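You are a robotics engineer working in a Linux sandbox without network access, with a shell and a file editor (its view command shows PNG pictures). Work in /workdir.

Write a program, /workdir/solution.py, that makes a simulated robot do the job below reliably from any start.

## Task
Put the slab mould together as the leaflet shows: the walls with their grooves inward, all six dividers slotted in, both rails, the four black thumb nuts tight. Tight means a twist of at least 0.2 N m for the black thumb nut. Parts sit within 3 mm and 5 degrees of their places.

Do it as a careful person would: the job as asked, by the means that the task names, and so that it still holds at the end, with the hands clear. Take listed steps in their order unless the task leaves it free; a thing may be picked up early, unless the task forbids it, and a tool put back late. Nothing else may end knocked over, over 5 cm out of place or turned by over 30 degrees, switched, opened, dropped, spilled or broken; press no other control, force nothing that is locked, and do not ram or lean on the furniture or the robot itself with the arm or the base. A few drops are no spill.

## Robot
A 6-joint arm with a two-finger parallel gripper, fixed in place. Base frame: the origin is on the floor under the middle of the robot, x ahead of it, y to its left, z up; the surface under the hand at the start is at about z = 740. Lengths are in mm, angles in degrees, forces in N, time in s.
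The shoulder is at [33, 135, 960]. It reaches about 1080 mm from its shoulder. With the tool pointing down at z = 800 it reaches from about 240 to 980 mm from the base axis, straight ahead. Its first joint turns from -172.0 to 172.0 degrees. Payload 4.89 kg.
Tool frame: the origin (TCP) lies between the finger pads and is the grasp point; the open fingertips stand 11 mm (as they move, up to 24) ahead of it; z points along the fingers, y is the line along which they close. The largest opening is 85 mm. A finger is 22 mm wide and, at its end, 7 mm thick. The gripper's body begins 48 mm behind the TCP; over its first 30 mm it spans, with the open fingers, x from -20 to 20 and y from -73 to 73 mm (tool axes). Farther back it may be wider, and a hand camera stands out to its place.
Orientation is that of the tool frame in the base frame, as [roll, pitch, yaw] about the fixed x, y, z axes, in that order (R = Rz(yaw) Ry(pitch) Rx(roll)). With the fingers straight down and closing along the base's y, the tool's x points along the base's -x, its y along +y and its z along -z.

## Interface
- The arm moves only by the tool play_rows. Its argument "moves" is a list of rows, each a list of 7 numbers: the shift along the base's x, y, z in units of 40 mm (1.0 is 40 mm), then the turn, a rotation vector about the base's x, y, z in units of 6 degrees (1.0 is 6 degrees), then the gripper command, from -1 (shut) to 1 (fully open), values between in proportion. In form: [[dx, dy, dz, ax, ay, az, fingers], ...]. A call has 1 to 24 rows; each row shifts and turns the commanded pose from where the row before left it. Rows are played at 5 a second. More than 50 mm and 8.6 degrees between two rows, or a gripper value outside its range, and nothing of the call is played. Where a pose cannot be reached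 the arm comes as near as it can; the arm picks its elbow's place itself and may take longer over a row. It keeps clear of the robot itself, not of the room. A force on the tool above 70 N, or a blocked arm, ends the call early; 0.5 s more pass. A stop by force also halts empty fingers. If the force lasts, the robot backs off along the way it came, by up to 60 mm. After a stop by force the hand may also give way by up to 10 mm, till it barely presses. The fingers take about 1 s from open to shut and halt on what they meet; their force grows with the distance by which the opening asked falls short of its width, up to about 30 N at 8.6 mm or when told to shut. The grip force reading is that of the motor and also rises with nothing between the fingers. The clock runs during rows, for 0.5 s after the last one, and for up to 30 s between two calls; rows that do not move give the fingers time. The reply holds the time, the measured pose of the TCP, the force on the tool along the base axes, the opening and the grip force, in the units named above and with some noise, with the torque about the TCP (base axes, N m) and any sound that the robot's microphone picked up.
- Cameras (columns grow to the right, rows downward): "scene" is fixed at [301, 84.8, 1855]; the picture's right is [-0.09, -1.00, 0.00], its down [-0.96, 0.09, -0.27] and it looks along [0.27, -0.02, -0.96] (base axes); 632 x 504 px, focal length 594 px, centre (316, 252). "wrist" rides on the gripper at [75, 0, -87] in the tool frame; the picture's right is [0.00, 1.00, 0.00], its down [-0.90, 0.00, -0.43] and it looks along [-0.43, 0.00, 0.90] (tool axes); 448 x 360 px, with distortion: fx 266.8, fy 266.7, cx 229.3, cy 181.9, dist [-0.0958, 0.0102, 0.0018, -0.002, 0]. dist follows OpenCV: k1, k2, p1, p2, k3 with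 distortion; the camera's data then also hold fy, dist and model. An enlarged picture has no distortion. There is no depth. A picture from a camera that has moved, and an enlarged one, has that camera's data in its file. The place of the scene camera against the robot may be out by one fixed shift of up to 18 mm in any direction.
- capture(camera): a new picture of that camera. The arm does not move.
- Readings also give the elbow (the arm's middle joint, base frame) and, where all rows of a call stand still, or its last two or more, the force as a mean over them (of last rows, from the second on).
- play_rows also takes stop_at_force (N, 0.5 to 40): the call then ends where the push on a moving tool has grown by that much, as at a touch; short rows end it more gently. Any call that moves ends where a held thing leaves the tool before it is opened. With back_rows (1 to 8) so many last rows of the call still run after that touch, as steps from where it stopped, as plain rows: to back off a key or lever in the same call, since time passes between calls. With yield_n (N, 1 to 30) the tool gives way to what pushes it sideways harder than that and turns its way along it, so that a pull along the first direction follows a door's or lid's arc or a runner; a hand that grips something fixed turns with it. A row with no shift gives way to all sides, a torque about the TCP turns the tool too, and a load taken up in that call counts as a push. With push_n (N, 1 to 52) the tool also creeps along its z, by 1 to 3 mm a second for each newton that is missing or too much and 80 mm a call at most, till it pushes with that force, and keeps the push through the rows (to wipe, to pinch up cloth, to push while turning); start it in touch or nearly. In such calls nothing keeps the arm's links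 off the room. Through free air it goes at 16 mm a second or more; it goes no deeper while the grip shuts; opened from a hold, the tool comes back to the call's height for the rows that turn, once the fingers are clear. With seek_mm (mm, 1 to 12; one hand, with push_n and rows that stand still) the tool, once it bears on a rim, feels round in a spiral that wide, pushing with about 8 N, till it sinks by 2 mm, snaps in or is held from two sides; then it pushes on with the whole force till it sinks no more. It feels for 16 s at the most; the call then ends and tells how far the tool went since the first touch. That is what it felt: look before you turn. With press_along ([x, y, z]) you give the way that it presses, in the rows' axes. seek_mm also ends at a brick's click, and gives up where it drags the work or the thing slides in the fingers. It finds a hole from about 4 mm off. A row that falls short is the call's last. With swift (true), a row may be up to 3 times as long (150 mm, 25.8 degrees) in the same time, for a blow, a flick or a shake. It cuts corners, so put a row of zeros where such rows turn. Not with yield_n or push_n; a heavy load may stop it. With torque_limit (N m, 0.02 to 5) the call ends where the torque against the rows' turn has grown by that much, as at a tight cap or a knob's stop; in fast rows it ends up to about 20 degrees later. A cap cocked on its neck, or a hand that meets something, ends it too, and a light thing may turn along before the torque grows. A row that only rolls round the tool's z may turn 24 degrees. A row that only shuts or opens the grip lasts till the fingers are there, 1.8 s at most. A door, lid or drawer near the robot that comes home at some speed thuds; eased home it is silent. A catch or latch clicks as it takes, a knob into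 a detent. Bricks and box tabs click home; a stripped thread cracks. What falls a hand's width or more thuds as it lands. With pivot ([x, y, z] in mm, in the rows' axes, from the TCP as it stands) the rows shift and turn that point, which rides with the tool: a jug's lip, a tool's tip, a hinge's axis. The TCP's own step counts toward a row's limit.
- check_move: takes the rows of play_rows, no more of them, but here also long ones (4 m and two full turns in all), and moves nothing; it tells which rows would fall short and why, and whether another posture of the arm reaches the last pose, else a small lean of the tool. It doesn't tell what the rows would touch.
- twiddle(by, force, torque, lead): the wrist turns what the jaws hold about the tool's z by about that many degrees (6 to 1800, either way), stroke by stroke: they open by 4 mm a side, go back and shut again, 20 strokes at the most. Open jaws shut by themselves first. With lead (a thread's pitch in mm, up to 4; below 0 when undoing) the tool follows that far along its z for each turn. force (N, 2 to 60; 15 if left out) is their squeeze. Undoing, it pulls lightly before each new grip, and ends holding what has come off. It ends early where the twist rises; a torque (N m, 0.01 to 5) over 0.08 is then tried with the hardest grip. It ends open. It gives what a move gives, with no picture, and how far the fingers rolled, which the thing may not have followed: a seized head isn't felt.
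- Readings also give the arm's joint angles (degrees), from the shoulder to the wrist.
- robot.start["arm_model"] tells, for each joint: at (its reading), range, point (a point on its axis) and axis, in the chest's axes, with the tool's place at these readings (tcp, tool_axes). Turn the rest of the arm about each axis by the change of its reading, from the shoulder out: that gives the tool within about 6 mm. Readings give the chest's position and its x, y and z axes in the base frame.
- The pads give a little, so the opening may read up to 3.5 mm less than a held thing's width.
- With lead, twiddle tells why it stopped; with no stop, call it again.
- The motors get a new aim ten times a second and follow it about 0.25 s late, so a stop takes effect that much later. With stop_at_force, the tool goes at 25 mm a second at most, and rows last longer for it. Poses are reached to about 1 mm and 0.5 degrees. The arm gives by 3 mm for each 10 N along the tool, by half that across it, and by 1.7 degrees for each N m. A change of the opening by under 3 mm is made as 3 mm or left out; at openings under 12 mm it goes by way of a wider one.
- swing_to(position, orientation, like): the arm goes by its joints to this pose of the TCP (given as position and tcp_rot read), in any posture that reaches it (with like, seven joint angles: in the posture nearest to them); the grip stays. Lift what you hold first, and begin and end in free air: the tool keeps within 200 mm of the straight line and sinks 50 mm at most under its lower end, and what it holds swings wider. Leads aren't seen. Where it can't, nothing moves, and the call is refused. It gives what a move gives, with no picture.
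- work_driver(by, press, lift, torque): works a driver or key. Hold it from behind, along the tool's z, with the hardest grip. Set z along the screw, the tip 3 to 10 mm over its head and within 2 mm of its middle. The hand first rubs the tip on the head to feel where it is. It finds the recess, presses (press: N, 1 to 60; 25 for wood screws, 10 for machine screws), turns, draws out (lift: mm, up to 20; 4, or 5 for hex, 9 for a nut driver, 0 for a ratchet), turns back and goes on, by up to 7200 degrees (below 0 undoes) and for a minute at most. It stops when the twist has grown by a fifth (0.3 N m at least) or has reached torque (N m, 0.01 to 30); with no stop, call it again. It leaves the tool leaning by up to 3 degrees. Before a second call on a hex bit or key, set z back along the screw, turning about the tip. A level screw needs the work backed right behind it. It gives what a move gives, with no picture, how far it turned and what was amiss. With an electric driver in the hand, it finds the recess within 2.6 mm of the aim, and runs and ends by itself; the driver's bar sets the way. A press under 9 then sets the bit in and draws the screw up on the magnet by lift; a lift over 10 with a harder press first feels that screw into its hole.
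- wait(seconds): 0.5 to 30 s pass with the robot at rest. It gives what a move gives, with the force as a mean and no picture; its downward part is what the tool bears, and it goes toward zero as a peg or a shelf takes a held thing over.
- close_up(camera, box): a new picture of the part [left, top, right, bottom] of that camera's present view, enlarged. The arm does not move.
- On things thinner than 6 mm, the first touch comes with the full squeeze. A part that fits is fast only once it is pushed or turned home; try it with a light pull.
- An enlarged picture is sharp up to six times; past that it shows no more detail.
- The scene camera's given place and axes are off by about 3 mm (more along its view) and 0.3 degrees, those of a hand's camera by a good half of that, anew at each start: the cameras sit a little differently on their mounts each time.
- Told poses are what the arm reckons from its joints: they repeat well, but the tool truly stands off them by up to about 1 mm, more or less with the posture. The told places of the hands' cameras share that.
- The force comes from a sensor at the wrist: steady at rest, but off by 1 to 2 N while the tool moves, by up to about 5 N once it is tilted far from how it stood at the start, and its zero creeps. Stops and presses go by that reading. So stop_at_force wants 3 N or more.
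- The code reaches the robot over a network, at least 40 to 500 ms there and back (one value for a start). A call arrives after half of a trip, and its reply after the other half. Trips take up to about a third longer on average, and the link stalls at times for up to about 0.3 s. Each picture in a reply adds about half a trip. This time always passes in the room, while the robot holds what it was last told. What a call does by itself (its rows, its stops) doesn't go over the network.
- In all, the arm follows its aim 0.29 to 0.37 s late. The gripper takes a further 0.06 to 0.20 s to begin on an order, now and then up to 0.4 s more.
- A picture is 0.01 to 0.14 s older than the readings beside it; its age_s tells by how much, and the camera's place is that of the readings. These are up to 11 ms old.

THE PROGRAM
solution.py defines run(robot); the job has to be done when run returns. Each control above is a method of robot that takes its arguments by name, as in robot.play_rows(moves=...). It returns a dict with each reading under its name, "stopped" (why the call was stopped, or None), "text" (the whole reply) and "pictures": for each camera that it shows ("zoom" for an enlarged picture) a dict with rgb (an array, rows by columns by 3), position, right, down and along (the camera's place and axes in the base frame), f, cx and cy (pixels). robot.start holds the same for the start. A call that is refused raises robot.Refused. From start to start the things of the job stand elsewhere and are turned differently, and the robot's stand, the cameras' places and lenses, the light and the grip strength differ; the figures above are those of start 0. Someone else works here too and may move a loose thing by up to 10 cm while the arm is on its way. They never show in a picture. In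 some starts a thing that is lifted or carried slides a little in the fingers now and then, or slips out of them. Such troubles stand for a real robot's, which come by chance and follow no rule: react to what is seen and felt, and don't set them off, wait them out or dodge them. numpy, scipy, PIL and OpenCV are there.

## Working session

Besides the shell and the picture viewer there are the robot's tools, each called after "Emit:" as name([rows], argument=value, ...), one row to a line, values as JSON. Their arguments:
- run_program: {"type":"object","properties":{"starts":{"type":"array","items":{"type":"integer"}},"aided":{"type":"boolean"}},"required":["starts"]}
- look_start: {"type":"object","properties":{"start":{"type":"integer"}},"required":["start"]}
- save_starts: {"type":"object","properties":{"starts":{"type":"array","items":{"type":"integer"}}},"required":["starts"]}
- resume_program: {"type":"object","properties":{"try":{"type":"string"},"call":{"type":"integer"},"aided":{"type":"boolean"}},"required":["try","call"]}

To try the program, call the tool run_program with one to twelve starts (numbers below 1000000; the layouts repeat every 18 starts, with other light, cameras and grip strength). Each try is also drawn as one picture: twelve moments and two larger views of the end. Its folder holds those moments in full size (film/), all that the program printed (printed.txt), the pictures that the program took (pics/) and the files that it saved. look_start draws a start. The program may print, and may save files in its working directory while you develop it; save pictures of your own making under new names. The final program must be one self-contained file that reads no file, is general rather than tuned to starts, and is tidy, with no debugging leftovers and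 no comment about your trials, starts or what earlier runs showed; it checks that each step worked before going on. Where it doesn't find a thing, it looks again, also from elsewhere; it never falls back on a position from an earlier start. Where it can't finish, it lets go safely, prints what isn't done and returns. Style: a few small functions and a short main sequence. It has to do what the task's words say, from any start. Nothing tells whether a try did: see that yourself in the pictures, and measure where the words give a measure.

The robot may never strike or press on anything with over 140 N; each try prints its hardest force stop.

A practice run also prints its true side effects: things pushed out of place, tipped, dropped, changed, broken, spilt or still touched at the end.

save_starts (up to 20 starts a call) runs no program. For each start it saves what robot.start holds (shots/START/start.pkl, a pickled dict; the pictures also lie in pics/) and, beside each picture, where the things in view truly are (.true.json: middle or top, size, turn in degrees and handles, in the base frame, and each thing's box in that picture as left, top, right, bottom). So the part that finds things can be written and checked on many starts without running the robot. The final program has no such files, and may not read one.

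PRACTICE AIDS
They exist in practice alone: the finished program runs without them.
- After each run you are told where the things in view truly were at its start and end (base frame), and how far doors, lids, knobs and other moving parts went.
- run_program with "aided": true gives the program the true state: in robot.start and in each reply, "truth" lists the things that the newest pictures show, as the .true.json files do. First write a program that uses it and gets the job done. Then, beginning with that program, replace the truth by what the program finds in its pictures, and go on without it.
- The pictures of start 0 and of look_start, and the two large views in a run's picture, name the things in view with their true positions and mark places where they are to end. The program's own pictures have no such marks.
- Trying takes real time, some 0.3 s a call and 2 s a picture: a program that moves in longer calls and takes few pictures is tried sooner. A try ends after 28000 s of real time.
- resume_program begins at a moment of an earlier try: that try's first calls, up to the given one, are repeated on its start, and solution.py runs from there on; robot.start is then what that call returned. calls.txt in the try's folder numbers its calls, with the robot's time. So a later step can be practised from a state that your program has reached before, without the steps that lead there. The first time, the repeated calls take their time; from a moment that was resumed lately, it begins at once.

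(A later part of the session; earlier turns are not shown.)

```bash
cd /workdir && cat src/f_bench.py
```

```text
# ---------------------------------------------------------------- what is where

class Bench:
    """Keeps track of the things on the bench, and takes the hand among them."""

    def __init__(self, robot):
        self.arm = Arm(robot)
        self.room = self.board = self.base = self.plane = None
        self.loose, self.placed, self.lost, self.stands, self.snags = [], [], [], [], []
        self.held, self.astray, self.sweeps = None, False, 0

    def parts(self):
        return self.loose + [(shape, self.base @ place) for shape, place in self.placed]

    def obstacles(self, flat=False):
        """All that is in the way, as (boxes, pose). For what lies flat, the bench's edge replaces its top."""
        fixed = [(FRONT_BOXES, self.board) if flat else BENCH, (BOARD_BOXES, self.board), (ROOM_BOXES, self.room)]
        return fixed + self.stands + [(BASE_BOXES, self.base)] + [(shape.hull, T) for shape, T in self.parts()]

    def lane(self, T):
        """T, moved until what the hand holds can turn there clear of the robot, the leaflet and the side wall."""
        body, leaflet = (330.0, 30.0) if self.held is NUT else (385.0, 135.0)
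        T = pose(*unit(T[:2, 3]) * max(0.0, body - norm(T[:2, 3]))) @ T
        forward = max(0.0, leaflet + apply(inv(self.board), T[:3, 3])[1])
        inward = max(0.0, 175.0 - apply(inv(self.room), T[:3, 3])[0])
        return pose(*(inward * self.room[:3, 0] - forward * self.board[:3, 1])) @ T

    def route(self, goal):
        start = self.lane(above(self.arm.pose))
        return [above(self.arm.pose), start, *map(self.lane, self.arm.between(start, self.lane(goal))), goal]

    def travel(self, goal):
        self.arm.move(*self.route(goal), rest=3)

    def gets_to(self, tool):
        """Whether the arm can come down to that pose."""
        arm, overs = self.arm, (above(tool), above(tool @ pose(z=-APPROACH)))
        if not all(map(arm.reaches, (tool, *overs))):
            return False
        far = min(norm(tool[:2, 3]), norm(arm.joints(overs[1])[2][:2])) > 480
        return far or all(arm.clears(self.route(overs[1]) + on) for on in ([], [tool]))

    def admits(self, tool):
        """Whether it can do so with its wrist clear of everything."""
        wrist = np.vstack([self.arm.wrist(T) for T in (above(tool), tool)])
        return clearance(wrist, self.obstacles()) > 48 and self.gets_to(tool)

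    def room_for(self, tool, opening):
        """How much room there is round the hand just short of that pose."""
        return clearance(apply(tool @ pose(z=-2.5), hand_points(opening)), self.obstacles())

    def bears(self, shape, T):
        """Whether there is something for both ends of a part at T to rest on."""
        half = grid_over(shape.hull[0] * [(0, 1, 1), (1, 1, 1)], 5)
        return all(clearance(apply(T @ pose(yaw=turn), half), self.obstacles()) < 10 for turn in (0, 180))

    def spots(self, shape):
        """Poses on the bench where a part could stand by itself, the roomiest and nearest first."""
        half, taken, found = shape.size[0] / 2, self.obstacles(flat=True), []
        footprint = grid_over([(-half, -20, 5), (half, 20, 5)], 25)
        for x, y, turn in itertools.product(range(-400, 401, 50), range(-480, -150, 40), (90, 0)):
            spot = apply(self.board, (x, y, 0))
            T = pose(*spot, bearing_of(spot - self.arm.foot) + turn)
            room = min(clearance(apply(T, footprint), taken), 70)
            cost = norm(spot - self.arm.pose[:3, 3]) / 20 + abs(norm(spot[:2]) - 600) / 10 - room - turn / 10
            found += [(cost, T), (cost, T @ pose(yaw=180))] if room > 15 else []
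        return [T for _, T in sorted(found, key=lambda one: one[0])]

    def find_leaflet(self):
        """Looks out over the bench for the leaflet, which tells how the bench runs and where its back is."""
        arm, views = self.arm, []
        arm.move(raised(arm.pose, 1080 - arm.pose[2, 3]), rest=0)
        for bearings in ((-45, -15, 15), (0, -30, -60)):
            for bearing in bearings:
                goal = pose(*arm.foot[:2], 0, bearing) @ pose(430, 0, 1080, 0, -28) @ downward(0, 0, 0, 180)
                arm.move(*arm.between(arm.pose, goal), rest=3)
                views.append(arm.glance())
            arm.grey[:] = grey_of(views)
            for merit, T in candidates(LEAFLET, views, pose(*(arm.foot + (700, -200, 0)), -100), 500, 70):
                if merit > 0.6 and apply(inv(T), arm.foot)[1] < -450:
                    self.board = T @ pose(0, -LEAFLET.size[1] / 2)
                    self.room = self.board @ pose(-490, 190)
                    return
        raise Stuck('the leaflet does not show')

    def hover(self, spot):
        """Takes the hand as nearly above that pose as its reach and the room allow; says whether it could."""
        back = bearing_of(apply(self.board, (50, -470, 0)) - spot[:3, 3] if norm(spot[:2, 3]) > 400 else spot[:3, 3])
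        for lean, turn in itertools.product(range(0, 51, 5), (0, 25, -25)):
            T = pose(*spot[:2, 3], TABLE, back, lean) @ downward(0, 0, 280, yaw_of(spot) + turn - back)
            hand = T @ pose(z=-120 * (lean > 25))
            if self.arm.reaches(T) and norm(T[:2, 3]) > 385 and np.allclose(self.lane(hand), hand):
                self.travel(T)
                return True
        return False

    def circle(self, T, radius):
        """Takes the hand to four places round T, looking inward; yields at each."""
        places = [level(T, TABLE) @ pose(yaw=turn) @ pose(radius) for turn in (0, 90, 180, 270)]
        places.sort(key=lambda place: wrap(yaw_of(place) - bearing_of(self.arm.foot - T[:3, 3])))
        return filter(self.hover, places)

    def sweep(self):
        """Wide pictures of the workplace, out along its back and home along its front; each time from new places."""
        shift, self.sweeps = (0, 40, -30)[self.sweeps % 3], self.sweeps + 1
        xs = np.arange(-460, 500, 135) + shift
        stops = [pose(x, -80 + shift) for x in xs] + [pose(x, -370 - shift, 0, 180) for x in xs[::-1]]
        return [self.arm.glance() for stop in stops if self.hover(self.board @ stop)]

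    def find_side_wall(self, views):
        for merit, T in candidates(SEAM, views, self.board @ pose(-580, -200, 0, -90), 120, 8):
            if merit > 1.5:
                seam = T @ pose(0, -2, 0, 90)
                self.room = seam @ pose(0, apply(inv(seam), self.board[:3, 3])[1] + 190)
                return

    def find_base(self, views):
        """Finds the base by its floor, or by a long wall once that is covered."""
        near = self.board @ pose(0, -280) if self.base is None else self.base
        guesses = [T for _, T in candidates(BASE, views, near, 400)[:4]]
        if len(self.placed) > 1:
            guesses += [T @ pose(0, y, -45) for _, T in candidates(RIM, views, near, 300)[:3] for y in (-91, 91)]
        for T in guesses:
            T = min((T, T @ pose(yaw=180)), key=lambda way: abs(wrap(yaw_of(way) - yaw_of(near))))
            T, share = confirm(alone(BASE) + self.placed, T, views, [])
            if share > 0.55:
                self.base = level(T, FLOOR)
                return True
        return False

    def find_parts(self, views):
        """Lists the parts as they are laid out, and the stands that they lie on; says whether that is all of them."""
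        for shape, seats, *_ in STEPS:
            for _, T in candidates(shape, views, self.board @ pose(0, -200), 660):
                wanted = len(seats) > sum(kind is shape for kind, _ in self.loose)
                on_bench = apply(inv(self.board), T[:3, 3])[1] > -590
                if wanted and on_bench and not any(covers(kind, K, T) for kind, K in self.loose + [(BASE, self.base)]):
                    T, share = confirm(alone(shape), T, views, [(BOARD_BOXES, self.board)])
                    if share > (0.6 if shape is NUT else 0.52):
                        self.loose.append((shape, T))
        self.stands = [(STAND_BOXES[shape], level(T, TABLE)) for shape, T in self.loose if shape in STAND_BOXES]
        if len(self.loose) < 16: print('  MISSING', 16 - len(self.loose))  # dbg
        return len(self.loose) == len(SEATS)

    def calibrate(self):
        """Finds how the hand camera truly sits, from views of the base that have to agree."""
        arm, corners, shots, pairs = self.arm, grid_over(BASE.hull[0])[1::2], [], []
        for turn, aside in ((-130, 0), (-70, -60), (0, 60), (0, -60), (70, 60), (130, 0)):
            yaw = bearing_of(arm.foot - self.base[:3, 3]) + turn
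            self.travel(downward(*self.base[:2, 3], 985, yaw) @ pose(65, aside))
            read = arm.pose
            views = arm.look(alone(BASE), self.base, arm.fingers(), margin=20)
            pairs.append((read, views[0].told))
            T, share = find(alone(BASE), self.base, views, arm.fingers(), 8.0, (9, 9, 9, 1, 1, 3))
            if share > 0.6:
                shots.append((views[0].told, apply(inv(views[0].pose) @ T, corners)))

        def misses(v):
            rows = [v[:6] / [3, 3, 3, 0.3, 0.3, 0.3] * 0.1, v[8:9] * 10]
            for told, seen in shots:
                p = apply(inv(told @ twist(v[:6])) @ self.base @ twist(v[6:]), corners)
                rows.append(((p[:, :2] / p[:, 2:] - seen[:, :2] / seen[:, 2:]) * seen[:, 2:]).ravel())
            return np.concatenate(rows)

        while len(shots) >= 4:
            v = least_squares(misses, np.zeros(12), loss='soft_l1', f_scale=0.3).x
            worst = abs(misses(v)[7:]).reshape(len(shots), -1).max(1)
            print('fix', v.round(2), worst.round(2))  # dbg
            if worst.max() < 0.8:
                arm.fix[:] = twist(v[:6])
                self.base = self.plane = self.base @ twist(v[6:])
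                arm.agree(pairs)
                return True
            del shots[worst.argmax()]
        return False

    def survey(self):
        self.find_leaflet()
        for _ in range(3):
            views = self.sweep()
            self.find_side_wall(views)
            if (self.plane is not None or self.find_base(views) and self.calibrate()) and self.find_parts(views):
                return
        if self.plane is None:
            raise Stuck('the base does not show')

    def hunt(self, shape, near):
        """Finds a lost part, however it lies: first round about where it was last, then all over the bench."""
        arm, turn = self.arm, pose(yaw=yaw_of(self.board) - yaw_of(near))
        others = [(kind.hull, T) for kind, T in self.parts() if kind.colour != shape.colour]
        leaflets = [(BOARD_BOXES, self.board), (ROOM_BOXES[3:], self.room)]
        for attempt in range(4):
            alike = [(kind.hull, T) for kind, T in self.parts() if kind.colour == shape.colour]
            alike += [stand for stand in self.stands if shape is RAIL and stand[0] is not STAND_BOXES[RAIL]]
            if attempt < 2:  # shade in the cells is as black as a nut, and what the fingers keep missing isn't there
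                alike += [(CELL_BOXES, self.base)] * (shape is NUT) + [(shape.hull, near)] * (len(self.snags) % 5 == 4)

            def shots(views, ignored):
                return [(view, evidence(shape, view, self.room, alike + ignored, others)) for view in views]

            if attempt % 2:
                wide, middle, radius = self.sweep(), self.board @ pose(0, -200), 600
            else:
                wide, middle, radius = [arm.glance() for _ in self.circle(level(near, TABLE) @ turn, 30)], near, 180
            for _ in range(2 if wide else 0):
                T = guess(shape, shots(wide, leaflets), middle[:3, 3], radius)
                aside = 100 - max(apply(T, shape.hull[0])[:, 2].mean() - TABLE - 20, 0) / 1.6
                looks = [arm.look(alone(shape), T, arm.fingers(), margin=25) for _ in self.circle(T, aside)]
                T, merit = refine(shape, T, shots(sum(looks, []), [] if shape in WALLS else leaflets))
                print('  hunt', attempt, apply(T, (0, 0, -shape.size[2] / 2)).round(1), round(tilt_of(T)), round(merit / max(len(looks), 1) / shape.size[:2].prod(), 2), [len(k) for k in looks], self.bears(shape, T))  # dbg
                if merit > (0.6, 0.6, 0.4, 0.3)[attempt] * len(looks) * shape.size[:2].prod() and self.bears(shape, T):
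                    return squared(shape, right_way_up(shape, T, sum(looks, []), near, arm.gripped_at))
                alike.append((shape.hull, T))
        raise Stuck('one %s is nowhere to be seen' % shape.name)

    def sight_mould(self, blockers, kinds=(), everything=False):
        """Finds the base from where the hand stands, by its own edges and those of the given kinds of parts."""
        pieces = alone(BASE) + [part for part in self.placed if part[0] in kinds]
        views = self.arm.look(alone(BASE) + self.placed if everything else pieces, self.base, blockers)
        blockers = blockers + [(s.boxes, self.base @ place) for s, place in self.placed if s not in kinds]
        T = self.plane @ level(inv(self.plane) @ self.base, 0)
        T, share = find(pieces, T, views, blockers, 4.0, (2, 2, 0.3 if everything else 0.04, 0.01, 0.01, 1))
        print('  mould', untwist(inv(self.base) @ T).round(2), round(share, 2), len(views))  # dbg
        self.astray = share < (0.55 if everything else 0.4)
        if self.astray:
            raise Trouble('the mould is not where it was')
        self.base = T
        return views

    def inspect(self):
        """Measures just where the parts sit that others are slotted into."""
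        arm, home = self.arm, bearing_of(self.arm.foot - self.base[:3, 3])
        yaw = min((yaw_of(self.base) + k for k in (-90, 90)), key=lambda a: abs(wrap(a - home)))
        self.travel(downward(*self.base[:2, 3], 995, yaw) @ pose(25))
        views = self.sight_mould(arm.fingers(), everything=True)
        for k, (shape, place) in enumerate(self.placed):
            blockers = arm.fingers() + [(s.boxes, self.base @ p) for s, p in self.placed if p is not place]
            T, share = find(alone(shape), self.base @ place, views, blockers, 1.5, (0.5, 0.5, 0.02, 0.02, 0.01, 0.3))
            print('  seen', shape.name, (inv(self.base) @ T)[:3, 3].round(2), yaw_of(inv(self.base) @ T).round(2), round(share, 2))  # dbg
            if share > 0.55:
                self.placed[k] = shape, inv(self.base) @ T
```

```bash
cd /workdir && cat src/h_job.py
```

```text
# ---------------------------------------------------------------- putting the mould together

class Job(Handler):
    tight = 0  # how many nuts were felt to be tight

    def turn_for(self, seat):
        """The way round in which the held part is easiest to bring into the seat."""
        ways = [(way, self.base @ way @ inv(self.grip)) for way in ways_round(self.held, seat)]
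        ways.sort(key=lambda way: abs(self.arm.joints(way[1])[1]))
        return next((way for way, tool in ways if self.gets_to(tool)), ways[0][0])

    def aim(self, seat, slide):
        """Holds the part just over its seat. Gives the tool's pose for the seated part."""
        arm, tool = self.arm, self.base @ seat @ inv(self.grip)
        if self.held is NUT:
            for corner in way_round(apply(inv(self.base), arm.pose[:3, 3])[:2], seat[:2, 3]):
                self.travel(above(pose(*self.base[:3, :2] @ (corner - seat[:2, 3])) @ tool))
            self.travel(above(tool))
            self.sight_held()
        else:
            inward = -unit(self.base[:3, :2] @ seat[:2, 3])
            self.travel(above(pose(*(35 * inward - 30 * tool[:3, 0])) @ tool))
            self.sight_held()
            arm.move(above(pose(*(25 * inward + 25 * tool[:3, 0])) @ tool), rest=3)
        self.sight_mould(arm.fingers() + [(self.held.boxes, arm.pose @ self.grip)], WALLS + (LONG_DIVIDER, RAIL))
        for _ in range(3):
            tool = self.base @ seat @ inv(self.grip)
            arm.move(raised(tool, max(slide + 25, arm.pose[2, 3] - tool[2, 3])), rest=0)
            arm.feel(raised(tool, slide + 7), step=5.0)
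            arm.settle(raised(tool, slide + 7))
            if not self.sight_held():
                break
        return tool

    def lower(self, tool, slide):
        """Slides the held part down to that tool pose, feeling round where it catches; says whether it went in."""
        arm = self.arm

        def height():
            return arm.pose[2, 3] - tool[2, 3]

        for goal, step, force in ((slide - 7, 1.0, 6), (-1, 3.0, 7), (-1, 3.0, 9)):
            if height() > 6 and not arm.feel(raised(arm.pose, goal - height()), step, force) and height() > 8:
                print('  rim', (arm.pose - tool)[:3, 3].round(1), arm.state['force'])  # dbg
                arm.play(arm.still(5), push_n=8, seek_mm=2)
                print('  seek', (arm.pose - tool)[:3, 3].round(1), arm.state['force'], (arm.state['stopped'] or '')[17:50])  # dbg
            if height() > slide - 3:
                return False
        if height() > 8 and self.held in (*DIVIDERS, NUT):
            raise Trouble('the %s jams' % self.held.name)
        print('  lower', not arm.state['stopped'], untwist(arm.pose @ inv(tool))[3:].round(2), (arm.pose - tool)[:3, 3].round(2), arm.state['force'], arm.state['torque'])  # dbg
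        return True

    def screw(self, seat):
        """Turns the nut under the hand down until it is tight; says whether it is. A weak grip gets a lower mark."""
        arm, self.held = self.arm, None
        start = self.base @ seat @ pose(z=5.5) @ inv(self.gripped)
        for torque in [0.35] * 4 + [0.3] * 2 + [0.25] * 4:
            arm.read(arm.ask('twiddle', by=1800, lead=1.0, torque=torque))
            print('  twiddle', untwist(inv(start) @ arm.pose).round(1), arm.state['stopped'], arm.state['fingers rolled'], arm.state['strokes'])  # dbg
            arm.opening, tight = NUT.size[1] + 12, 'torque asked for' in (arm.state['stopped'] or '')
            if tight:
                break
            arm.move(*arm.between(arm.pose, start))
        arm.move(raised(arm.pose, 30), step=12.0, rest=0)
        return tight

    def press_home(self, seat):
        """Presses on the middle of a part with shut fingers; says whether its top is as low as the seat's."""
        arm, top = self.arm, (self.base @ seat)[:3, 3]
        arm.opening = 0.0
        over = downward(*top + (0, 0, tip_of(0)), yaw_of(arm.pose))
        arm.move(raised(over, max(arm.lowest - top[2], 12)), rest=4)
        for force in (6, 15):
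            touched = not arm.feel(raised(arm.pose, top[2] - 9 - arm.lowest), step=2.5, force=force)
            down = touched and abs(arm.lowest - top[2]) < 2.5
            print('  press', touched, round(arm.lowest - top[2], 1))  # dbg
            arm.move(raised(arm.pose, 15), rest=0)
            if down:
                return True
        return False

    def fit_part(self, shape, seat, mate, slide):
        """Takes a part of that kind and puts it into the seat."""
        if not self.pick(shape, seat):
            raise Trouble('the %s needs a better grip' % shape.name)
        seat = self.turn_for(seat_between(seat, [part for part in self.placed if part[0] is mate]))
        if not any(self.lower(self.aim(seat, slide), slide) for _ in range(2)):
            raise Trouble('the %s does not go in' % shape.name)
        self.lost.append((shape, self.base @ seat))
        tight = shape is NUT and self.screw(seat)
        if self.held:
            self.release()
        if not self.press_home(seat):
            raise Trouble('the %s is not down in its seat' % shape.name)
        self.tight += tight
        self.placed.append((self.lost.pop()[0], seat))

    def complete(self, shape, seat, mate, slide):
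        """Fills one seat, and sets right whatever goes wrong on the way."""
        for attempt in range(30):
            try:
                self.free_hand()
                if self.astray and not self.find_base(self.sweep()):
                    raise Trouble('the mould does not show')
                if self.lost:
                    self.retrieve(wary=attempt % 6 > 2)
                    continue
                if attempt or mate and self.placed[-1][0] is mate:
                    self.inspect()
                return self.fit_part(shape, seat, mate, slide)
            except Trouble as trouble:
                print('%s: %s' % (shape.name, trouble))
        raise Stuck('the %s will not go into its place' % shape.name)

    def let_go(self):
        """Ends with nothing in the hand, and the hand well clear."""
        for action in (self.free_hand, self.free_hand, lambda: self.arm.move(raised(above(self.arm.pose), 80))):
            with suppress(Trouble, Stuck):
                action()


def run(robot):
    job = Job(robot)
    try:
        job.survey()
        for step in SEATS:
            print('step', step[0].name, job.arm.state['clock'])  # dbg
            job.complete(*step)
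        print('The mould is together, and %d of its 4 nuts are tight.' % job.tight)
    except Exception as reason:
        print('Stopped: %s. Not in place: %s.' % (reason, ', '.join(step[0].name for step in SEATS[len(job.placed):])))
    job.let_go()
```

```bash
cd /workdir && cat src/g_hand.py
```

```text
# ---------------------------------------------------------------- taking parts up and putting them down

class Handler(Bench):
    """held is the kind of part in the fingers. gripped is its pose in the tool's frame as taken, grip as last seen."""

    grip, gripped, unsure, tare = None, None, False, 0.0

    def holding(self):
        return self.held is not None and self.arm.state['grip_width'] > 2.0

    def choose(self, shape, T, grips, goals=()):
        """The handiest of those grips on the part at T, away from earlier snags. A handy one has to reach a goal."""
        arm, best = self.arm, Grip(np.inf, None, None, 0)
        for grip in sorted(grips, key=lambda one: one.cost):
            if grip.cost >= best.cost:
                break
            tool = T @ grip.before
            if arm.reaches(tool):
                room = self.room_for(tool, grip.opening)
                handy = grip.handy and any(arm.reaches(goal @ grip.after) for goal in goals)
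                cost = grip.cost + 5 * bool(goals and not handy) + abs(arm.joints(tool)[1]) / 1000
                cost += max(0, 6 - room) + 20 * (room < 1.5)
                cost += sum(max(0, 8 - norm(grip.tips(T)[:, None] - tips, axis=2).min() / 5) for tips in self.snags)
                if cost < best.cost and self.admits(tool):
                    best = grip._replace(cost=cost, handy=handy)
                    note = round(room, 1), round(cost, 1), grip.width, handy, round(180 - tilt_of(tool)), grip.before[:3, 3].round()  # dbg
        if best.before is None:
            raise Trouble('there is no way to grip the %s' % shape.name)
        print('  grip', *note)  # dbg
        return best

    def sight_loose(self, shape, T):
        """Finds an upright part closely from where the hand stands, and for a wall which side its grooves are on."""
        arm, sigma = self.arm, (5, 5, 0.05, 0.1, 0.1, 0.01) if shape is NUT else (5, 5, 0.4, 0.1, 0.1, 3)
        blockers, middle = arm.fingers() + [(kind.boxes, K) for kind, K in self.parts()], pose(z=-shape.size[2] / 2)
        views = arm.look(alone(shape), T, blockers, margin=20)
        found, share = find(alone(shape), T, views, blockers, 8.0, sigma)
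        if shape in DIVIDERS and share < 0.9:  # it may lean, and its rack may have shifted
            print('  lean', untwist(inv(T) @ found).round(1), round(share, 2))  # dbg
            leans = [T @ middle @ pose(roll=roll) @ inv(middle) for roll in (0, -6, 6)]
            fits = [find(alone(shape), lean, views, blockers, 15.0, (5, 5, 0.4, 2, 0.1, 3)) for lean in leans]
            found, share = max(fits, key=lambda one: one[1])
            print('  lean', untwist(inv(T) @ found).round(1), round(share, 2))  # dbg
            found = level(found @ middle, found[2, 3])
        if shape in WALLS and share > 0.5:
            print('  sides', [round(float(filled(shape, found @ pose(yaw=turn), views)), 2) for turn in (0, 180)])  # dbg
            found = min((found, found @ pose(yaw=180)), key=lambda way: filled(shape, way, views))
            found, share = find(alone(shape), found, views, blockers, 2.0, sigma)
        print('  loose', untwist(inv(T) @ found).round(2), [round(float(share), 2)], len(views))  # dbg
        if share < (0.55 if shape is NUT else 0.7) or shape is NUT and collar_shows(found, views):
            raise Trouble('the %s is not as it was' % shape.name)
        return found

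    def sight_held(self):
        """Finds how the part sits in the fingers; says whether it has slid since the last look."""
        arm, shape, blockers = self.arm, self.held, self.arm.fingers()
        views = arm.look(alone(shape), arm.pose @ self.gripped, blockers, margin=25)
        T, share = find_slid(shape, arm.pose @ self.gripped, arm.pose[:3, 3], views, blockers)
        print('  held', untwist(inv(arm.pose @ self.gripped) @ T).round(2), round(share, 2), arm.state['grip_width'], arm.state['clock'])  # dbg
        self.unsure = share < 0.72 or collar_shows(T, views) if shape is NUT else share < 0.4
        if self.unsure or not self.holding():
            arm.grip(0.0)
            raise Trouble('the %s does not show in the fingers' % shape.name)
        change, self.grip = untwist(inv(arm.pose @ self.grip) @ T), inv(arm.pose) @ T
        return (abs(change[::2]) > (0.6, 3.5, 0.8)).any()

    def take(self, shape, T, grip, beyond=0.0):
        """Closes the fingers on the lost part at T. They go that far beyond the grip, or down to what it lies on."""
        arm, tool = self.arm, T @ grip.before
        arm.opening, start = grip.opening, tool @ pose(z=-APPROACH)
        if norm(untwist(inv(arm.pose) @ above(start)) / (100, 100, 100, 15, 15, 15)) > 1:
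            self.travel(above(start))
        arm.move(above(start))
        self.tare = arm.state['force'][2]
        self.snags.append(grip.tips(T))
        if not (arm.feel(start, step=5.0) and arm.feel(tool @ pose(z=-4), step=4.0)):
            raise Trouble('the fingers met something')
        if not arm.move(tool @ pose(z=beyond), step=1.0, stop_at_force=4):
            arm.move(arm.pose @ pose(z=-2.2))
        arm.locate()
        off = untwist(inv(tool) @ arm.pose)
        self.grip = self.gripped = inv(grip.after @ twist(off * [1, 0, 1, 0, 1, 0]))
        width = arm.grip(grip.width - 10 if grip.width > 40 else 0.0)
        print('  closed', arm.state['grip_width'], arm.state['force'], arm.state['grasp_force'], off.round(2))  # dbg
        if abs(width - grip.width) > 2.5:
            arm.grip(grip.opening)
            raise Trouble('the fingers missed the %s' % shape.name)
        self.held, self.unsure, self.snags, arm.opening = self.lost.pop()[0], False, [], 0.0

    def pick(self, shape, seat):
        """Lifts the nearest loose part of that kind; says whether it can be seated as it is held."""
        arm, goals, grips = self.arm, ways_round(shape, self.base @ seat), list(grips_of(shape))
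        found = sorted((norm((T - self.base)[:2, 3]), k) for k, (kind, T) in enumerate(self.loose) if kind is shape)
        self.lost.append(self.loose.pop(found[0][1]) if found else (shape, self.base))
        if not found:
            raise Trouble('one %s is missing' % shape.name)
        T = self.lost[-1][1]
        grip = self.choose(shape, T, grips, goals)
        arm.opening = grip.opening
        self.travel(above(T @ grip.before))
        T = self.sight_loose(shape, T)
        grip = self.choose(shape, T, grips, goals)
        self.take(shape, T, grip)
        self.lift()
        return grip.handy

    def lift(self):
        """Raises the part just taken. A long wall that then hangs askew would sweep the bench, so it goes back."""
        arm, start = self.arm, self.arm.pose
        arm.move(raised(start, 30), step=10.0, rest=0)
        if self.held is LONG_WALL:
            arm.move(above(start))
            with suppress(Trouble):
                self.sight_held()
        if self.unsure:
            self.put_back(start, 5)
            raise Trouble('it has slipped in the fingers')

    def draw_out(self):
        """Raises a part that may be entangled. If it holds fast or more than its weight comes along, it goes back."""
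        arm, start, bearing = self.arm, self.arm.pose, max(self.arm.state['force'][2] - self.tare, 0)
        free = arm.feel(raised(start, 50), step=5.0, force=min(bearing + (6 if self.held is NUT else 18), 30))
        load = self.tare - arm.state['force'][2]
        print('  load', free, round(load, 1), (arm.pose - start)[2, 3].round(1))  # dbg
        if not free or load > 4.5:
            self.put_back(start, min(abs(load) + 5, 30))
            raise Trouble('it is caught')
        arm.move(raised(above(arm.pose), 45), rest=0)

    def put_back(self, tool, force):
        self.arm.feel(tool, step=5.0, force=force)
        self.lost.append((self.held, tool @ self.grip))
        self.release()

    def release(self):
        arm, self.held = self.arm, None
        arm.grip(arm.state['grip_width'] + 12)
        arm.move(arm.pose @ pose(z=-38), step=12.0, rest=0)

    def set_down(self):
        """Puts the held part on a clear spot of the bench, as nearly upright as the hand can."""
        arm, shape, height = self.arm, self.held, self.held.size[2]
        lie = lie_for(shape, self.grip) @ pose(z=height / 2)
        lie, upright = raised(lie, -apply(lie, grid_over(shape.hull[0]))[:, 2].min()), tilt_of(lie) < 1
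        for tool in (spot @ lie @ inv(self.grip) for spot in self.spots(shape)):
            if self.room_for(raised(tool, 20), 60) > 8 and self.admits(tool):
                break
        else:
            raise Stuck('there is no room to put the %s down' % shape.name)
        self.travel(above(tool))
        if arm.feel(raised(tool, 35), step=5.0, force=8):
            arm.feel(raised(tool, -15), step=2.0, force=4)
        if not self.holding():
            raise Trouble('the %s has left the fingers' % shape.name)
        sunk = TABLE + height - shape.hold[1] - arm.lowest
        print('  down', round(tilt_of(lie)), round(sunk, 1), (arm.pose - tool)[:3, 3].round(1), tool[:3, 3].round())  # dbg
        loosen = upright and (sunk > 8 or shape in DIVIDERS)
        if loosen or not upright:
            arm.move(raised(arm.pose, 1.5))
        if loosen:  # it finds its feet between the fingers, which then steady it by its top
            arm.grip(max(13.0, shape.size[1] + 5))
            arm.feel(raised(arm.pose, sunk - 1.5), step=5.0)
            arm.grip(0.0)
        if upright and not self.unsure:
            self.loose.append((shape, level(arm.pose @ self.grip, TABLE + height)))
        else:
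            self.lost.append((shape, arm.pose @ self.grip))
        self.release()

    def topple(self):
        """A part held by its top and bottom falls over between the fingers as they open, pointing a little upward."""
        arm, shape, height = self.arm, self.held, self.held.size[2]
        swing, gap = {LONG_WALL: (120, 22), END_WALL: (115, 22)}.get(shape, (103, 12))
        x, y, _ = apply(inv(self.board), arm.foot)
        spot = apply(self.board, (x, y + 400, 180 - 242 * np.cos(np.radians(swing))))
        place = pose(*spot, arm.joints(downward(*spot, 0))[0])
        ways = [[place @ pose(pitch=pitch) @ downward(0, 0, 0, side) for pitch in (0, swing)] for side in (90, -90)]
        down, up = max(ways, key=lambda way: (way[1] @ self.grip)[2, 2])
        self.travel(down)
        arm.move(*arm.between(arm.pose, up))
        arm.grip(height + gap)
        width = arm.grip(0.0)
        print('  toppled', width)  # dbg
        if width < height - 5:
            falls = [self.grip @ pose(z=-height, roll=roll) @ pose(z=height) for roll in (90, -90)]
            self.grip = min(falls, key=lambda T: T[2, 2])
            self.grip[1, 3] = 0
        arm.move(*arm.between(arm.pose, down))

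    def drag(self, shape, T):
        """Presses the shut fingers on a part that they can't grip where it lies, and draws it into the open."""
        arm, points = self.arm, apply(T, grid_over(shape.hull[0], 12))
        shift, middle = way_out(points, yaw_of(T), self.obstacles(flat=True)), points.mean(0)
        self.snags.append(middle[None])
        if middle[2] > TABLE + 25:
            raise Trouble('the %s is hard to get at' % shape.name)
        over = pose(*middle[:2], points[:, 2].max() + 10, bearing_of(middle - arm.foot))
        tools = [over @ pose(pitch=-lean) @ downward(0, 0, tip_of(0), yaw)
                 for lean in range(0, LEAN + 1, 14) for yaw in range(0, 360, 15)]
        rooms = [(min(self.room_for(pose(*k * shift) @ tool, 0.0) for k in (0, 0.5, 1)), tool) for tool in tools]
        rooms.sort(key=lambda one: -min(one[0], 15) - tilt_of(one[1]) / 4)
        for tool in (tool for room, tool in rooms if room > 1.5 and self.admits(tool)):
            arm.opening = 0.0
            self.travel(above(tool))
            arm.move(raised(tool, 15))
            if not arm.feel(raised(arm.pose, TABLE + 1 - arm.lowest)) and arm.pose[2, 3] < tool[2, 3]:
                arm.move(pose(*shift) @ arm.pose, step=5.0, rest=0, push_n=7, press_along=[0, 0, -1], stop_at_force=20)
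            print('  drag', middle.round(), shift.round(), round(tilt_of(tool)), (arm.pose - tool)[:3, 3].round(1), arm.state['force'], arm.state['stopped'])  # dbg
            return
        raise Trouble('the %s is out of reach' % shape.name)

    def retrieve(self, wary):
        """Finds the part lost last. Unless it stands upright, or if wary, puts it where it is easier to take."""
        arm, (shape, near) = self.arm, self.lost[-1]
        T = self.hunt(shape, near)
        self.lost[-1] = shape, T
        if len(self.snags) % 5 == 2:
            return self.drag(shape, T)
        rest = min((TABLE + shape.size[2], shape.rest, FLOOR + shape.size[2]), key=lambda z: abs(z - T[2, 3]))
        if not wary and tilt_of(T) < (15 if shape is NUT else 10) and abs(rest - T[2, 3]) < 4:
            self.loose.append((self.lost.pop()[0], level(T, rest)))
            return
        try:
            grip = self.choose(shape, T, pinches_of(T) if shape is NUT else grabs_of(shape, T))
        except Trouble:
            return self.drag(shape, T)
        self.take(shape, T, grip, beyond=4.0)
        self.draw_out()
        square = np.allclose(grip.before, grip.after) and abs(inv(self.grip)[0, 3]) < 6
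        if shape in WALLS + DIVIDERS and abs(self.grip[1, 2]) > 0.7 and square:
            self.topple()
        self.set_down()

    def free_hand(self):
        """After a trouble: puts down what the hand still holds, or notes where it lost it, and draws the hand back."""
        arm = self.arm
        if self.holding():
            self.set_down()
        elif self.held:
            self.lost.append((self.held, arm.pose @ self.grip))
            self.held = None
        if arm.pose[2, 3] < CARRY - 30:
            arm.move(arm.pose @ pose(z=-30), step=12.0, rest=0)
        arm.move(above(arm.pose), rest=0)
```

```bash
cd /workdir && cat src/d_survey.py src/d_tumbled.py
```

```text
# ---------------------------------------------------------------- finding things on the bench

def chart(shape, views, frame, count):
    """A square map of how much each spot looks like that part, at its top and lower down. Steep views count most.

    frame takes the map's pixels (column, row, 1) to places on the bench.
    """
    spots = np.dstack(np.meshgrid(range(count), range(count))) @ frame[:2, :2].T + frame[:2, 2]
    floor = likeness(shape, np.zeros(3)) - (2.0 if shape in DIVIDERS else 0.6)
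    total, weights = 1e-6 * floor, 1e-6
    for view in views:
        rgb = cv2.GaussianBlur(view.rgb, (0, 0), np.clip(shape.size[1] / 18, 0.3, 1.4))
        like = np.maximum(likeness(shape, tones(rgb) - view.grey), floor).astype(np.float32)
        fade = cv2.distanceTransform(np.pad(np.ones(view.size[::-1] - 2, np.uint8), 1), cv2.DIST_C, 3).clip(0, 20)
        lens = np.array([[view.f, 0, view.centre[0]], [0, view.f, view.centre[1]], [0, 0, 1]])
        layers = []
        for z in (shape.rest, shape.rest - 0.8 * shape.size[2]):
            H = lens @ inv(view.pose)[:3] @ np.insert(frame, 2, [0, 0, z], 0)
            layers.append(cv2.warpPerspective(np.dstack([like, fade]), H, (count, count),
                                              flags=cv2.INTER_LINEAR | cv2.WARP_INVERSE_MAP))
        column = np.minimum(*layers)
        like, fade = np.moveaxis(0.6 * layers[0] + 0.4 * column if shape in DIVIDERS else column, -1, 0)
        weight = fade / (1 + ((spots - view.pose[:2, 3]) ** 2).sum(-1) / 200 ** 2) ** 3
        total, weights = total + weight * like, weights + weight
    return (total / weights).astype(np.float32)


def contrast(shape, image, mm):
    """By how much the part's footprint, laid along the rows at each pixel, stands out from what is around it."""
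    length, width = (int(v / mm) // 2 * 2 + 1 for v in shape.size[:2] * (0.7 if shape is NUT else 1.0))
    strip, gap = int(np.clip(width // 2, 2, 4)), 3.0 if shape is NUT else 1.5

    def mean(size, dx=0.0, dy=0.0):
        return np.roll(cv2.blur(image, size), (-round(dy), -round(dx)), (0, 1))

    front, back = (mean((length, strip), dy=s * ((width + strip) / 2 + gap)) for s in (-1, 1))
    ends = np.maximum(*(mean((strip, width), dx=s * ((length + strip) / 2 + gap)) for s in (-1, 1)))
    sides = front if shape in (LEAFLET, SEAM) else np.maximum(front, back)
    return mean((length, width)) - (np.maximum(sides, ends) if shape is NUT else 0.75 * sides + 0.25 * ends)


def candidates(shape, views, near, radius, turn=90.0):
    """Poses within radius and turn of `near` at which that part may lie, as (merit, pose), the likeliest first."""
    mm = float(np.clip(shape.size[1] / 5, 1.3, 2.5 if shape is NUT else 5.0))
    count = int(2 * (radius + shape.size[0] / 2 + 20) / mm)
    half, near = (count - 1) / 2, level(near, shape.rest)
    frame = near[np.ix_((0, 1, 3), (0, 1, 3))] @ [[mm, 0, -mm * half], [0, mm, -mm * half], [0, 0, 1]]
    image = chart(shape, views, frame, count)
    if shape is LEAFLET:
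        image = cv2.morphologyEx(image, cv2.MORPH_CLOSE, np.ones((21, 21)))
    found, kept = [], []
    for yaw in [0.0] if shape is NUT else np.arange(-turn, turn, np.degrees(4 * mm / shape.size[0])):
        turned = cv2.warpAffine(image, cv2.getRotationMatrix2D((half, half), yaw, 1.0), (count, count),
                                borderMode=cv2.BORDER_REPLICATE)
        merit = contrast(shape, turned, mm)
        for row, column in np.argwhere((merit > 0.25) & (merit >= cv2.dilate(merit, np.ones((15, 15))))):
            if np.hypot(row - half, column - half) * mm < radius:
                found.append((merit[row, column], yaw, (column - half) * mm, (row - half) * mm))
    for merit, yaw, x, y in sorted(found, reverse=True)[:1000]:
        T = near @ pose(yaw=yaw) @ pose(x, y)
        if len(kept) < 16 and not any(covers(shape, K, T) for _, K in kept):
            kept.append((merit, T))
    return kept


def covers(shape, T, other):
    """Whether the middle of the other pose lies on the part at T."""
    return (abs(apply(inv(T), other[:3, 3])[:2]) < shape.size[:2] / 2 + 10).all()


def confirm(pieces, T, views, blockers):
    """Fits a candidate to its edges in the two views that show it best. Gives its pose and the share of edge found."""
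    shape = pieces[0][0]
    points = apply(T, shape.edges[::10, :3])

    def flaws(view):
        clear = [reach_of_rays(*blocker, view.pose[:3, 3], points) > 1 for blocker in blockers]
        shown = np.all([view.inside(view.project(points), 6), *clear], 0)
        return norm((view.pose - T)[:2, 3]) + 1000 * (1 - shown.mean())

    reach, sigma = (12.0, (5, 5, 0.05, 0.02, 0.02, 0.01)) if shape is NUT else (5.0, (5, 5, 0.05, 0.02, 0.02, 3))
    best = sorted(views, key=flaws)[:2]
    fits = [find(pieces, T, [view], [], reach, sigma) for view in best if flaws(view) < flaws(best[0]) + 400]
    return max(fits, key=lambda one: one[1])[0], np.mean([share for _, share in fits])


# ---------------------------------------------------------------- finding a part that lies any way up

# The range of tones in which each colour shows, and that of a nut's brass collar.
TONES = {WOOD: ((-1.3, 0.22, 0.03), (1, 0.9, 0.2)), LONG_DIVIDER.colour: ((-2, -1, -0.15), (1, -0.22, 0.15)),
         RAIL.colour: ((-1.3, 0.45, -0.08), (0.1, 1.2, 0.055)), NUT.colour: ((-4, -0.25, -0.15), (-0.33, 0.25, 0.04)),
         CROSS_DIVIDER.colour: ((0.2, -0.14, -0.06), (2, 0.14, 0.016))}
BRASS = (-2.2, 0.7, 0.15), (1, 3, 1)


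def skin_of(shape):
    """Rows of (point, normal times weight) over a part's faces, along their rims, and over its collar if it has one."""
    if shape is NUT:
        out, up = ring(0, 0, 1, -1)[::2, :3], np.tile([0, 0, 1.0], (12, 1))
        faces = [(r * out + z * up, 2 * r * s * up) for r, z, s in ((6, 0, 1), (10, 0, 1), (10.5, -11, -1))]
        faces += [(12 * out + z * up, 35 * out) for z in (-3, -8)]
        rims = [(12.5 * out + z * up, 3 * n) for z, s in ((0, 1), (-11, -1)) for n in (out, s * up)]
        collar = [(5.5 * out - 16 * up, -30 * up), (6.5 * out - 14 * up, 25 * (out - up))]
        return [np.vstack([np.hstack(rows) for rows in kind]) for kind in (faces, rims, collar)]
    counts, axes = np.ceil(shape.size / (12, 9, 9)).astype(int), np.vstack([np.eye(3), -np.eye(3)])

    def spread(side, normal):
        cells = np.where(side, 1, counts)
        points = ((np.array(list(np.ndindex(*cells))) + 0.5) / cells - 0.5 + side / 2 - (0, 0, 0.5)) * shape.size
        return np.hstack([points, np.tile(normal * (shape.size / cells)[side == 0].prod(), (len(points), 1))])

    rims = [spread(normal + side, normal) for normal in axes for side in axes if not normal[0] and not normal @ side]
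    return [np.vstack([spread(normal, normal) for normal in axes]), np.vstack(rims)]


def covered(view, things, grow):
    """Which pixels show any of the things, which are (boxes, pose)."""
    mask = np.zeros(view.rgb.shape[:2], np.uint8)
    for boxes, T in things:
        for corners in (apply(T, grid_over(box + [[-grow], [grow]])) for box in boxes):
            if apply(inv(view.pose), corners)[:, 2].min() > 20:
                cv2.fillConvexPoly(mask, cv2.convexHull(view.project(corners).astype(np.int32)), 1)
    return mask > 0


def evidence(shape, view, room, alike, others):
    """Maps, from -1 to 1, of where a view shows the part's colour, an edge and brass. Known things count for little."""
    t = (tones(cv2.GaussianBlur(view.rgb, (0, 0), 0.7)) - view.grey).astype(np.float32)
    if shape is NUT:  # shade is dark too, but broad
        disc = cv2.getStructuringElement(cv2.MORPH_ELLIPSE, (int(view.f / 22) * 2 + 1,) * 2)
        t[..., 0] -= np.minimum(cv2.morphologyEx(t[..., 0] * (abs(t[..., 1]) < 0.3), cv2.MORPH_CLOSE, disc), 0)
    own, brass = (np.clip((np.minimum(t - low, high - t) / (0.12, 0.1, 0.015)).min(-1), -1, 1).astype(np.float32)
                  for low, high in (TONES[shape.colour], BRASS))
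    edge = np.minimum(cv2.morphologyEx(t, cv2.MORPH_GRADIENT, np.ones((3, 3)))[..., :2].max(-1) / 0.35, 1)
    known = covered(view, alike + others, 1.5)
    same = covered(view, alike, 2.5) | ~covered(view, [(WORK_BOXES, room)], 0)
    own[known] = np.maximum(own[known], -0.4)
    own[same], brass[same] = np.minimum(own[same], -0.05), 0
    maps = np.stack([own, np.where(known, 0.4 * edge, edge) - 0.2, brass])
    maps[:, view.horizon:] = 0
    return maps


def merits(shape, poses, shots):
    """For each pose, how much of the part (mm2) would lie on evidence for it, over all shots (view, evidence)."""
    total, skin = 0.0, skin_of(shape)
    for view, maps in shots:
        M = (inv(view.pose) @ poses).astype(np.float32)
        eyes = -(M[:, None, :3, 3] @ M[:, :3, :3])[:, 0]
        for kind, (rows, image) in enumerate(zip(skin, maps)):
            p = M[:, :3, :3] @ rows[:, :3].T.astype(np.float32) + M[:, :3, 3:]
            u, v = (p[:, k] / np.maximum(p[:, 2], 1) * float(view.f) + float(view.centre[k]) for k in (0, 1))
            seen = cv2.remap(image, u, v, cv2.INTER_LINEAR)
            ahead = eyes @ rows[:, 3:].T - (rows[:, :3] * rows[:, 3:]).sum(1)
            facing = np.maximum(ahead, 0) / norm(eyes, axis=1)[:, None]
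            if kind == 1:
                facing = np.minimum(10 * facing, 3 * norm(rows[:, 3:], axis=1))
            elif shape is CROSS_DIVIDER:  # its steep faces are no lighter than the bench
                seen = np.maximum(seen, seen * np.clip(poses[:, 2, :3] @ unit(rows[:, 3:]).T, 0.15, 1) ** 2)
            elif shape is NUT and kind == 0:  # it may shine
                seen = np.maximum(seen, 0.3 * seen)
            total = total + (seen * facing).sum(1)
    lowest = (poses[:, 2, :3] @ skin[-1][:, :3].T).min(1) + poses[:, 2, 3]
    return total - np.maximum(TABLE - 1 - lowest, 0) * shape.size[0] * len(shots)


def anneal(shape, poses, shots, spread):
    """Breeds ever closer variants of the best of these poses. Gives the best one and its merit."""
    rng, middle = np.random.default_rng(0), pose(z=-shape.size[2] / 2)
    scales = np.r_[1.5, 1, 1, np.degrees(2 / np.array([shape.size[1:].max(), shape.size[0], shape.size[0]]))]
    for size in np.geomspace(spread, spread / 20, 22):
        merit = merits(shape, poses, shots)
        best = poses[np.argsort(-merit)[:40]]
        steps = 2 * size * scales * rng.normal(size=(500, 6)) * rng.random((500, 6)) ** 2
        poses = np.concatenate([best, rng.choice(best, 500) @ middle @ twist(steps) @ inv(middle)])
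    return best[0], merit.max()


def guess(shape, shots, near, radius):
    """The likeliest pose of the part within about that radius."""
    rng, (x, y, _) = np.random.default_rng(0), near
    low, high = (x - radius, y - radius, TABLE + 2), (x + radius, y + radius, TABLE + 90)
    spots = rng.uniform(low, high, (int(radius * 1.5), 1000, 3))
    votes = sum(cv2.remap(cv2.dilate(maps[0], None), view.project(spots).astype(np.float32), None, cv2.INTER_LINEAR)
                for view, maps in shots)
    seeds, found = spots.reshape(-1, 3)[np.argsort(-votes.ravel())], []
    for count in (60, 600, 3000):
        angles = rng.uniform(-1, 1, (3000, 3)) * (180, 25, 180)
        turns = Rotation.from_euler('xyz', angles, degrees=True).as_rotvec(degrees=True)
        poses = twist(np.hstack([rng.choice(seeds[:count], 3000), turns])) @ pose(z=shape.size[2] / 2)
        found.append(anneal(shape, poses, shots, 5 if shape is NUT else 14))
    return max(found, key=lambda one: one[1])[0]


def refine(shape, T, shots):
    """The best fit near T and its merit. From one side a wall looks much the same lying as standing, its usual way."""
    starts = [guess(shape, shots, T[:3, 3], 20) if shape is NUT and shots else T]
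    if shape in WALLS:
        starts.append(level(T @ pose(z=-shape.size[2] / 2), TABLE + shape.size[2]))
    fits = [anneal(shape, start[None], shots, 6) for start in starts]
    return max(fits, key=lambda one: one[1] * (1 + one[0][2, 2] ** 2 / 20))


def slotted(shape, T, views):
    """How plainly a divider's slots show where they would be with it at T."""
    steps = []
    for view in views:
        uv = view.project(apply(T, shape.hollows + np.array([[(0, 0, 0)], [(-7, 0, 0)], [(7, 0, 0)]])))
        slot, left, right = tones(view.sample(uv))[:, view.inside(uv, 2).all(0)]
        steps.append(np.minimum(norm(slot - left, axis=1), norm(slot - right, axis=1)))
    return np.concatenate(steps).sum()


def collar_shows(T, views):
    """Whether there is brass where the top of a nut at T would be: then it is not the right way up."""
    points = apply(T, np.vstack([ring(0, 0, r, 1)[:, :3] for r in (6, 8, 10, 12)]))
    seen = [tones(view.sample(view.project(points)[None])[0]) - view.grey for view in views]
    return any((t > BRASS[0]).all(1).mean() > 0.05 for t in seen)


def squared(shape, T):
    """A part that is within a few degrees of lying on a face does lie on it."""
    roll, middle = wrap(4 * bearing_of(T[2, [2, 1]])) / 4, pose(z=-shape.size[2] / 2)
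    return T @ middle @ pose(roll=-roll) @ inv(middle) if abs(roll) < 5 else T


def right_way_up(shape, T, views, before, whence):
    """A box fits its outline turned over, too. Slots tell a divider's top; a wall lies as before, or fell top first."""
    ways = (T,) if shape is NUT else (T, T @ pose(z=-shape.size[2], roll=180))
    if shape in DIVIDERS:
        return max(ways, key=lambda way: slotted(shape, way, views))
    return max(ways, key=lambda way: way[2, 3] + 15 * way[:2, 2] @ before[:2, 2] + norm((way - whence)[:2, 3]) / 5)
```

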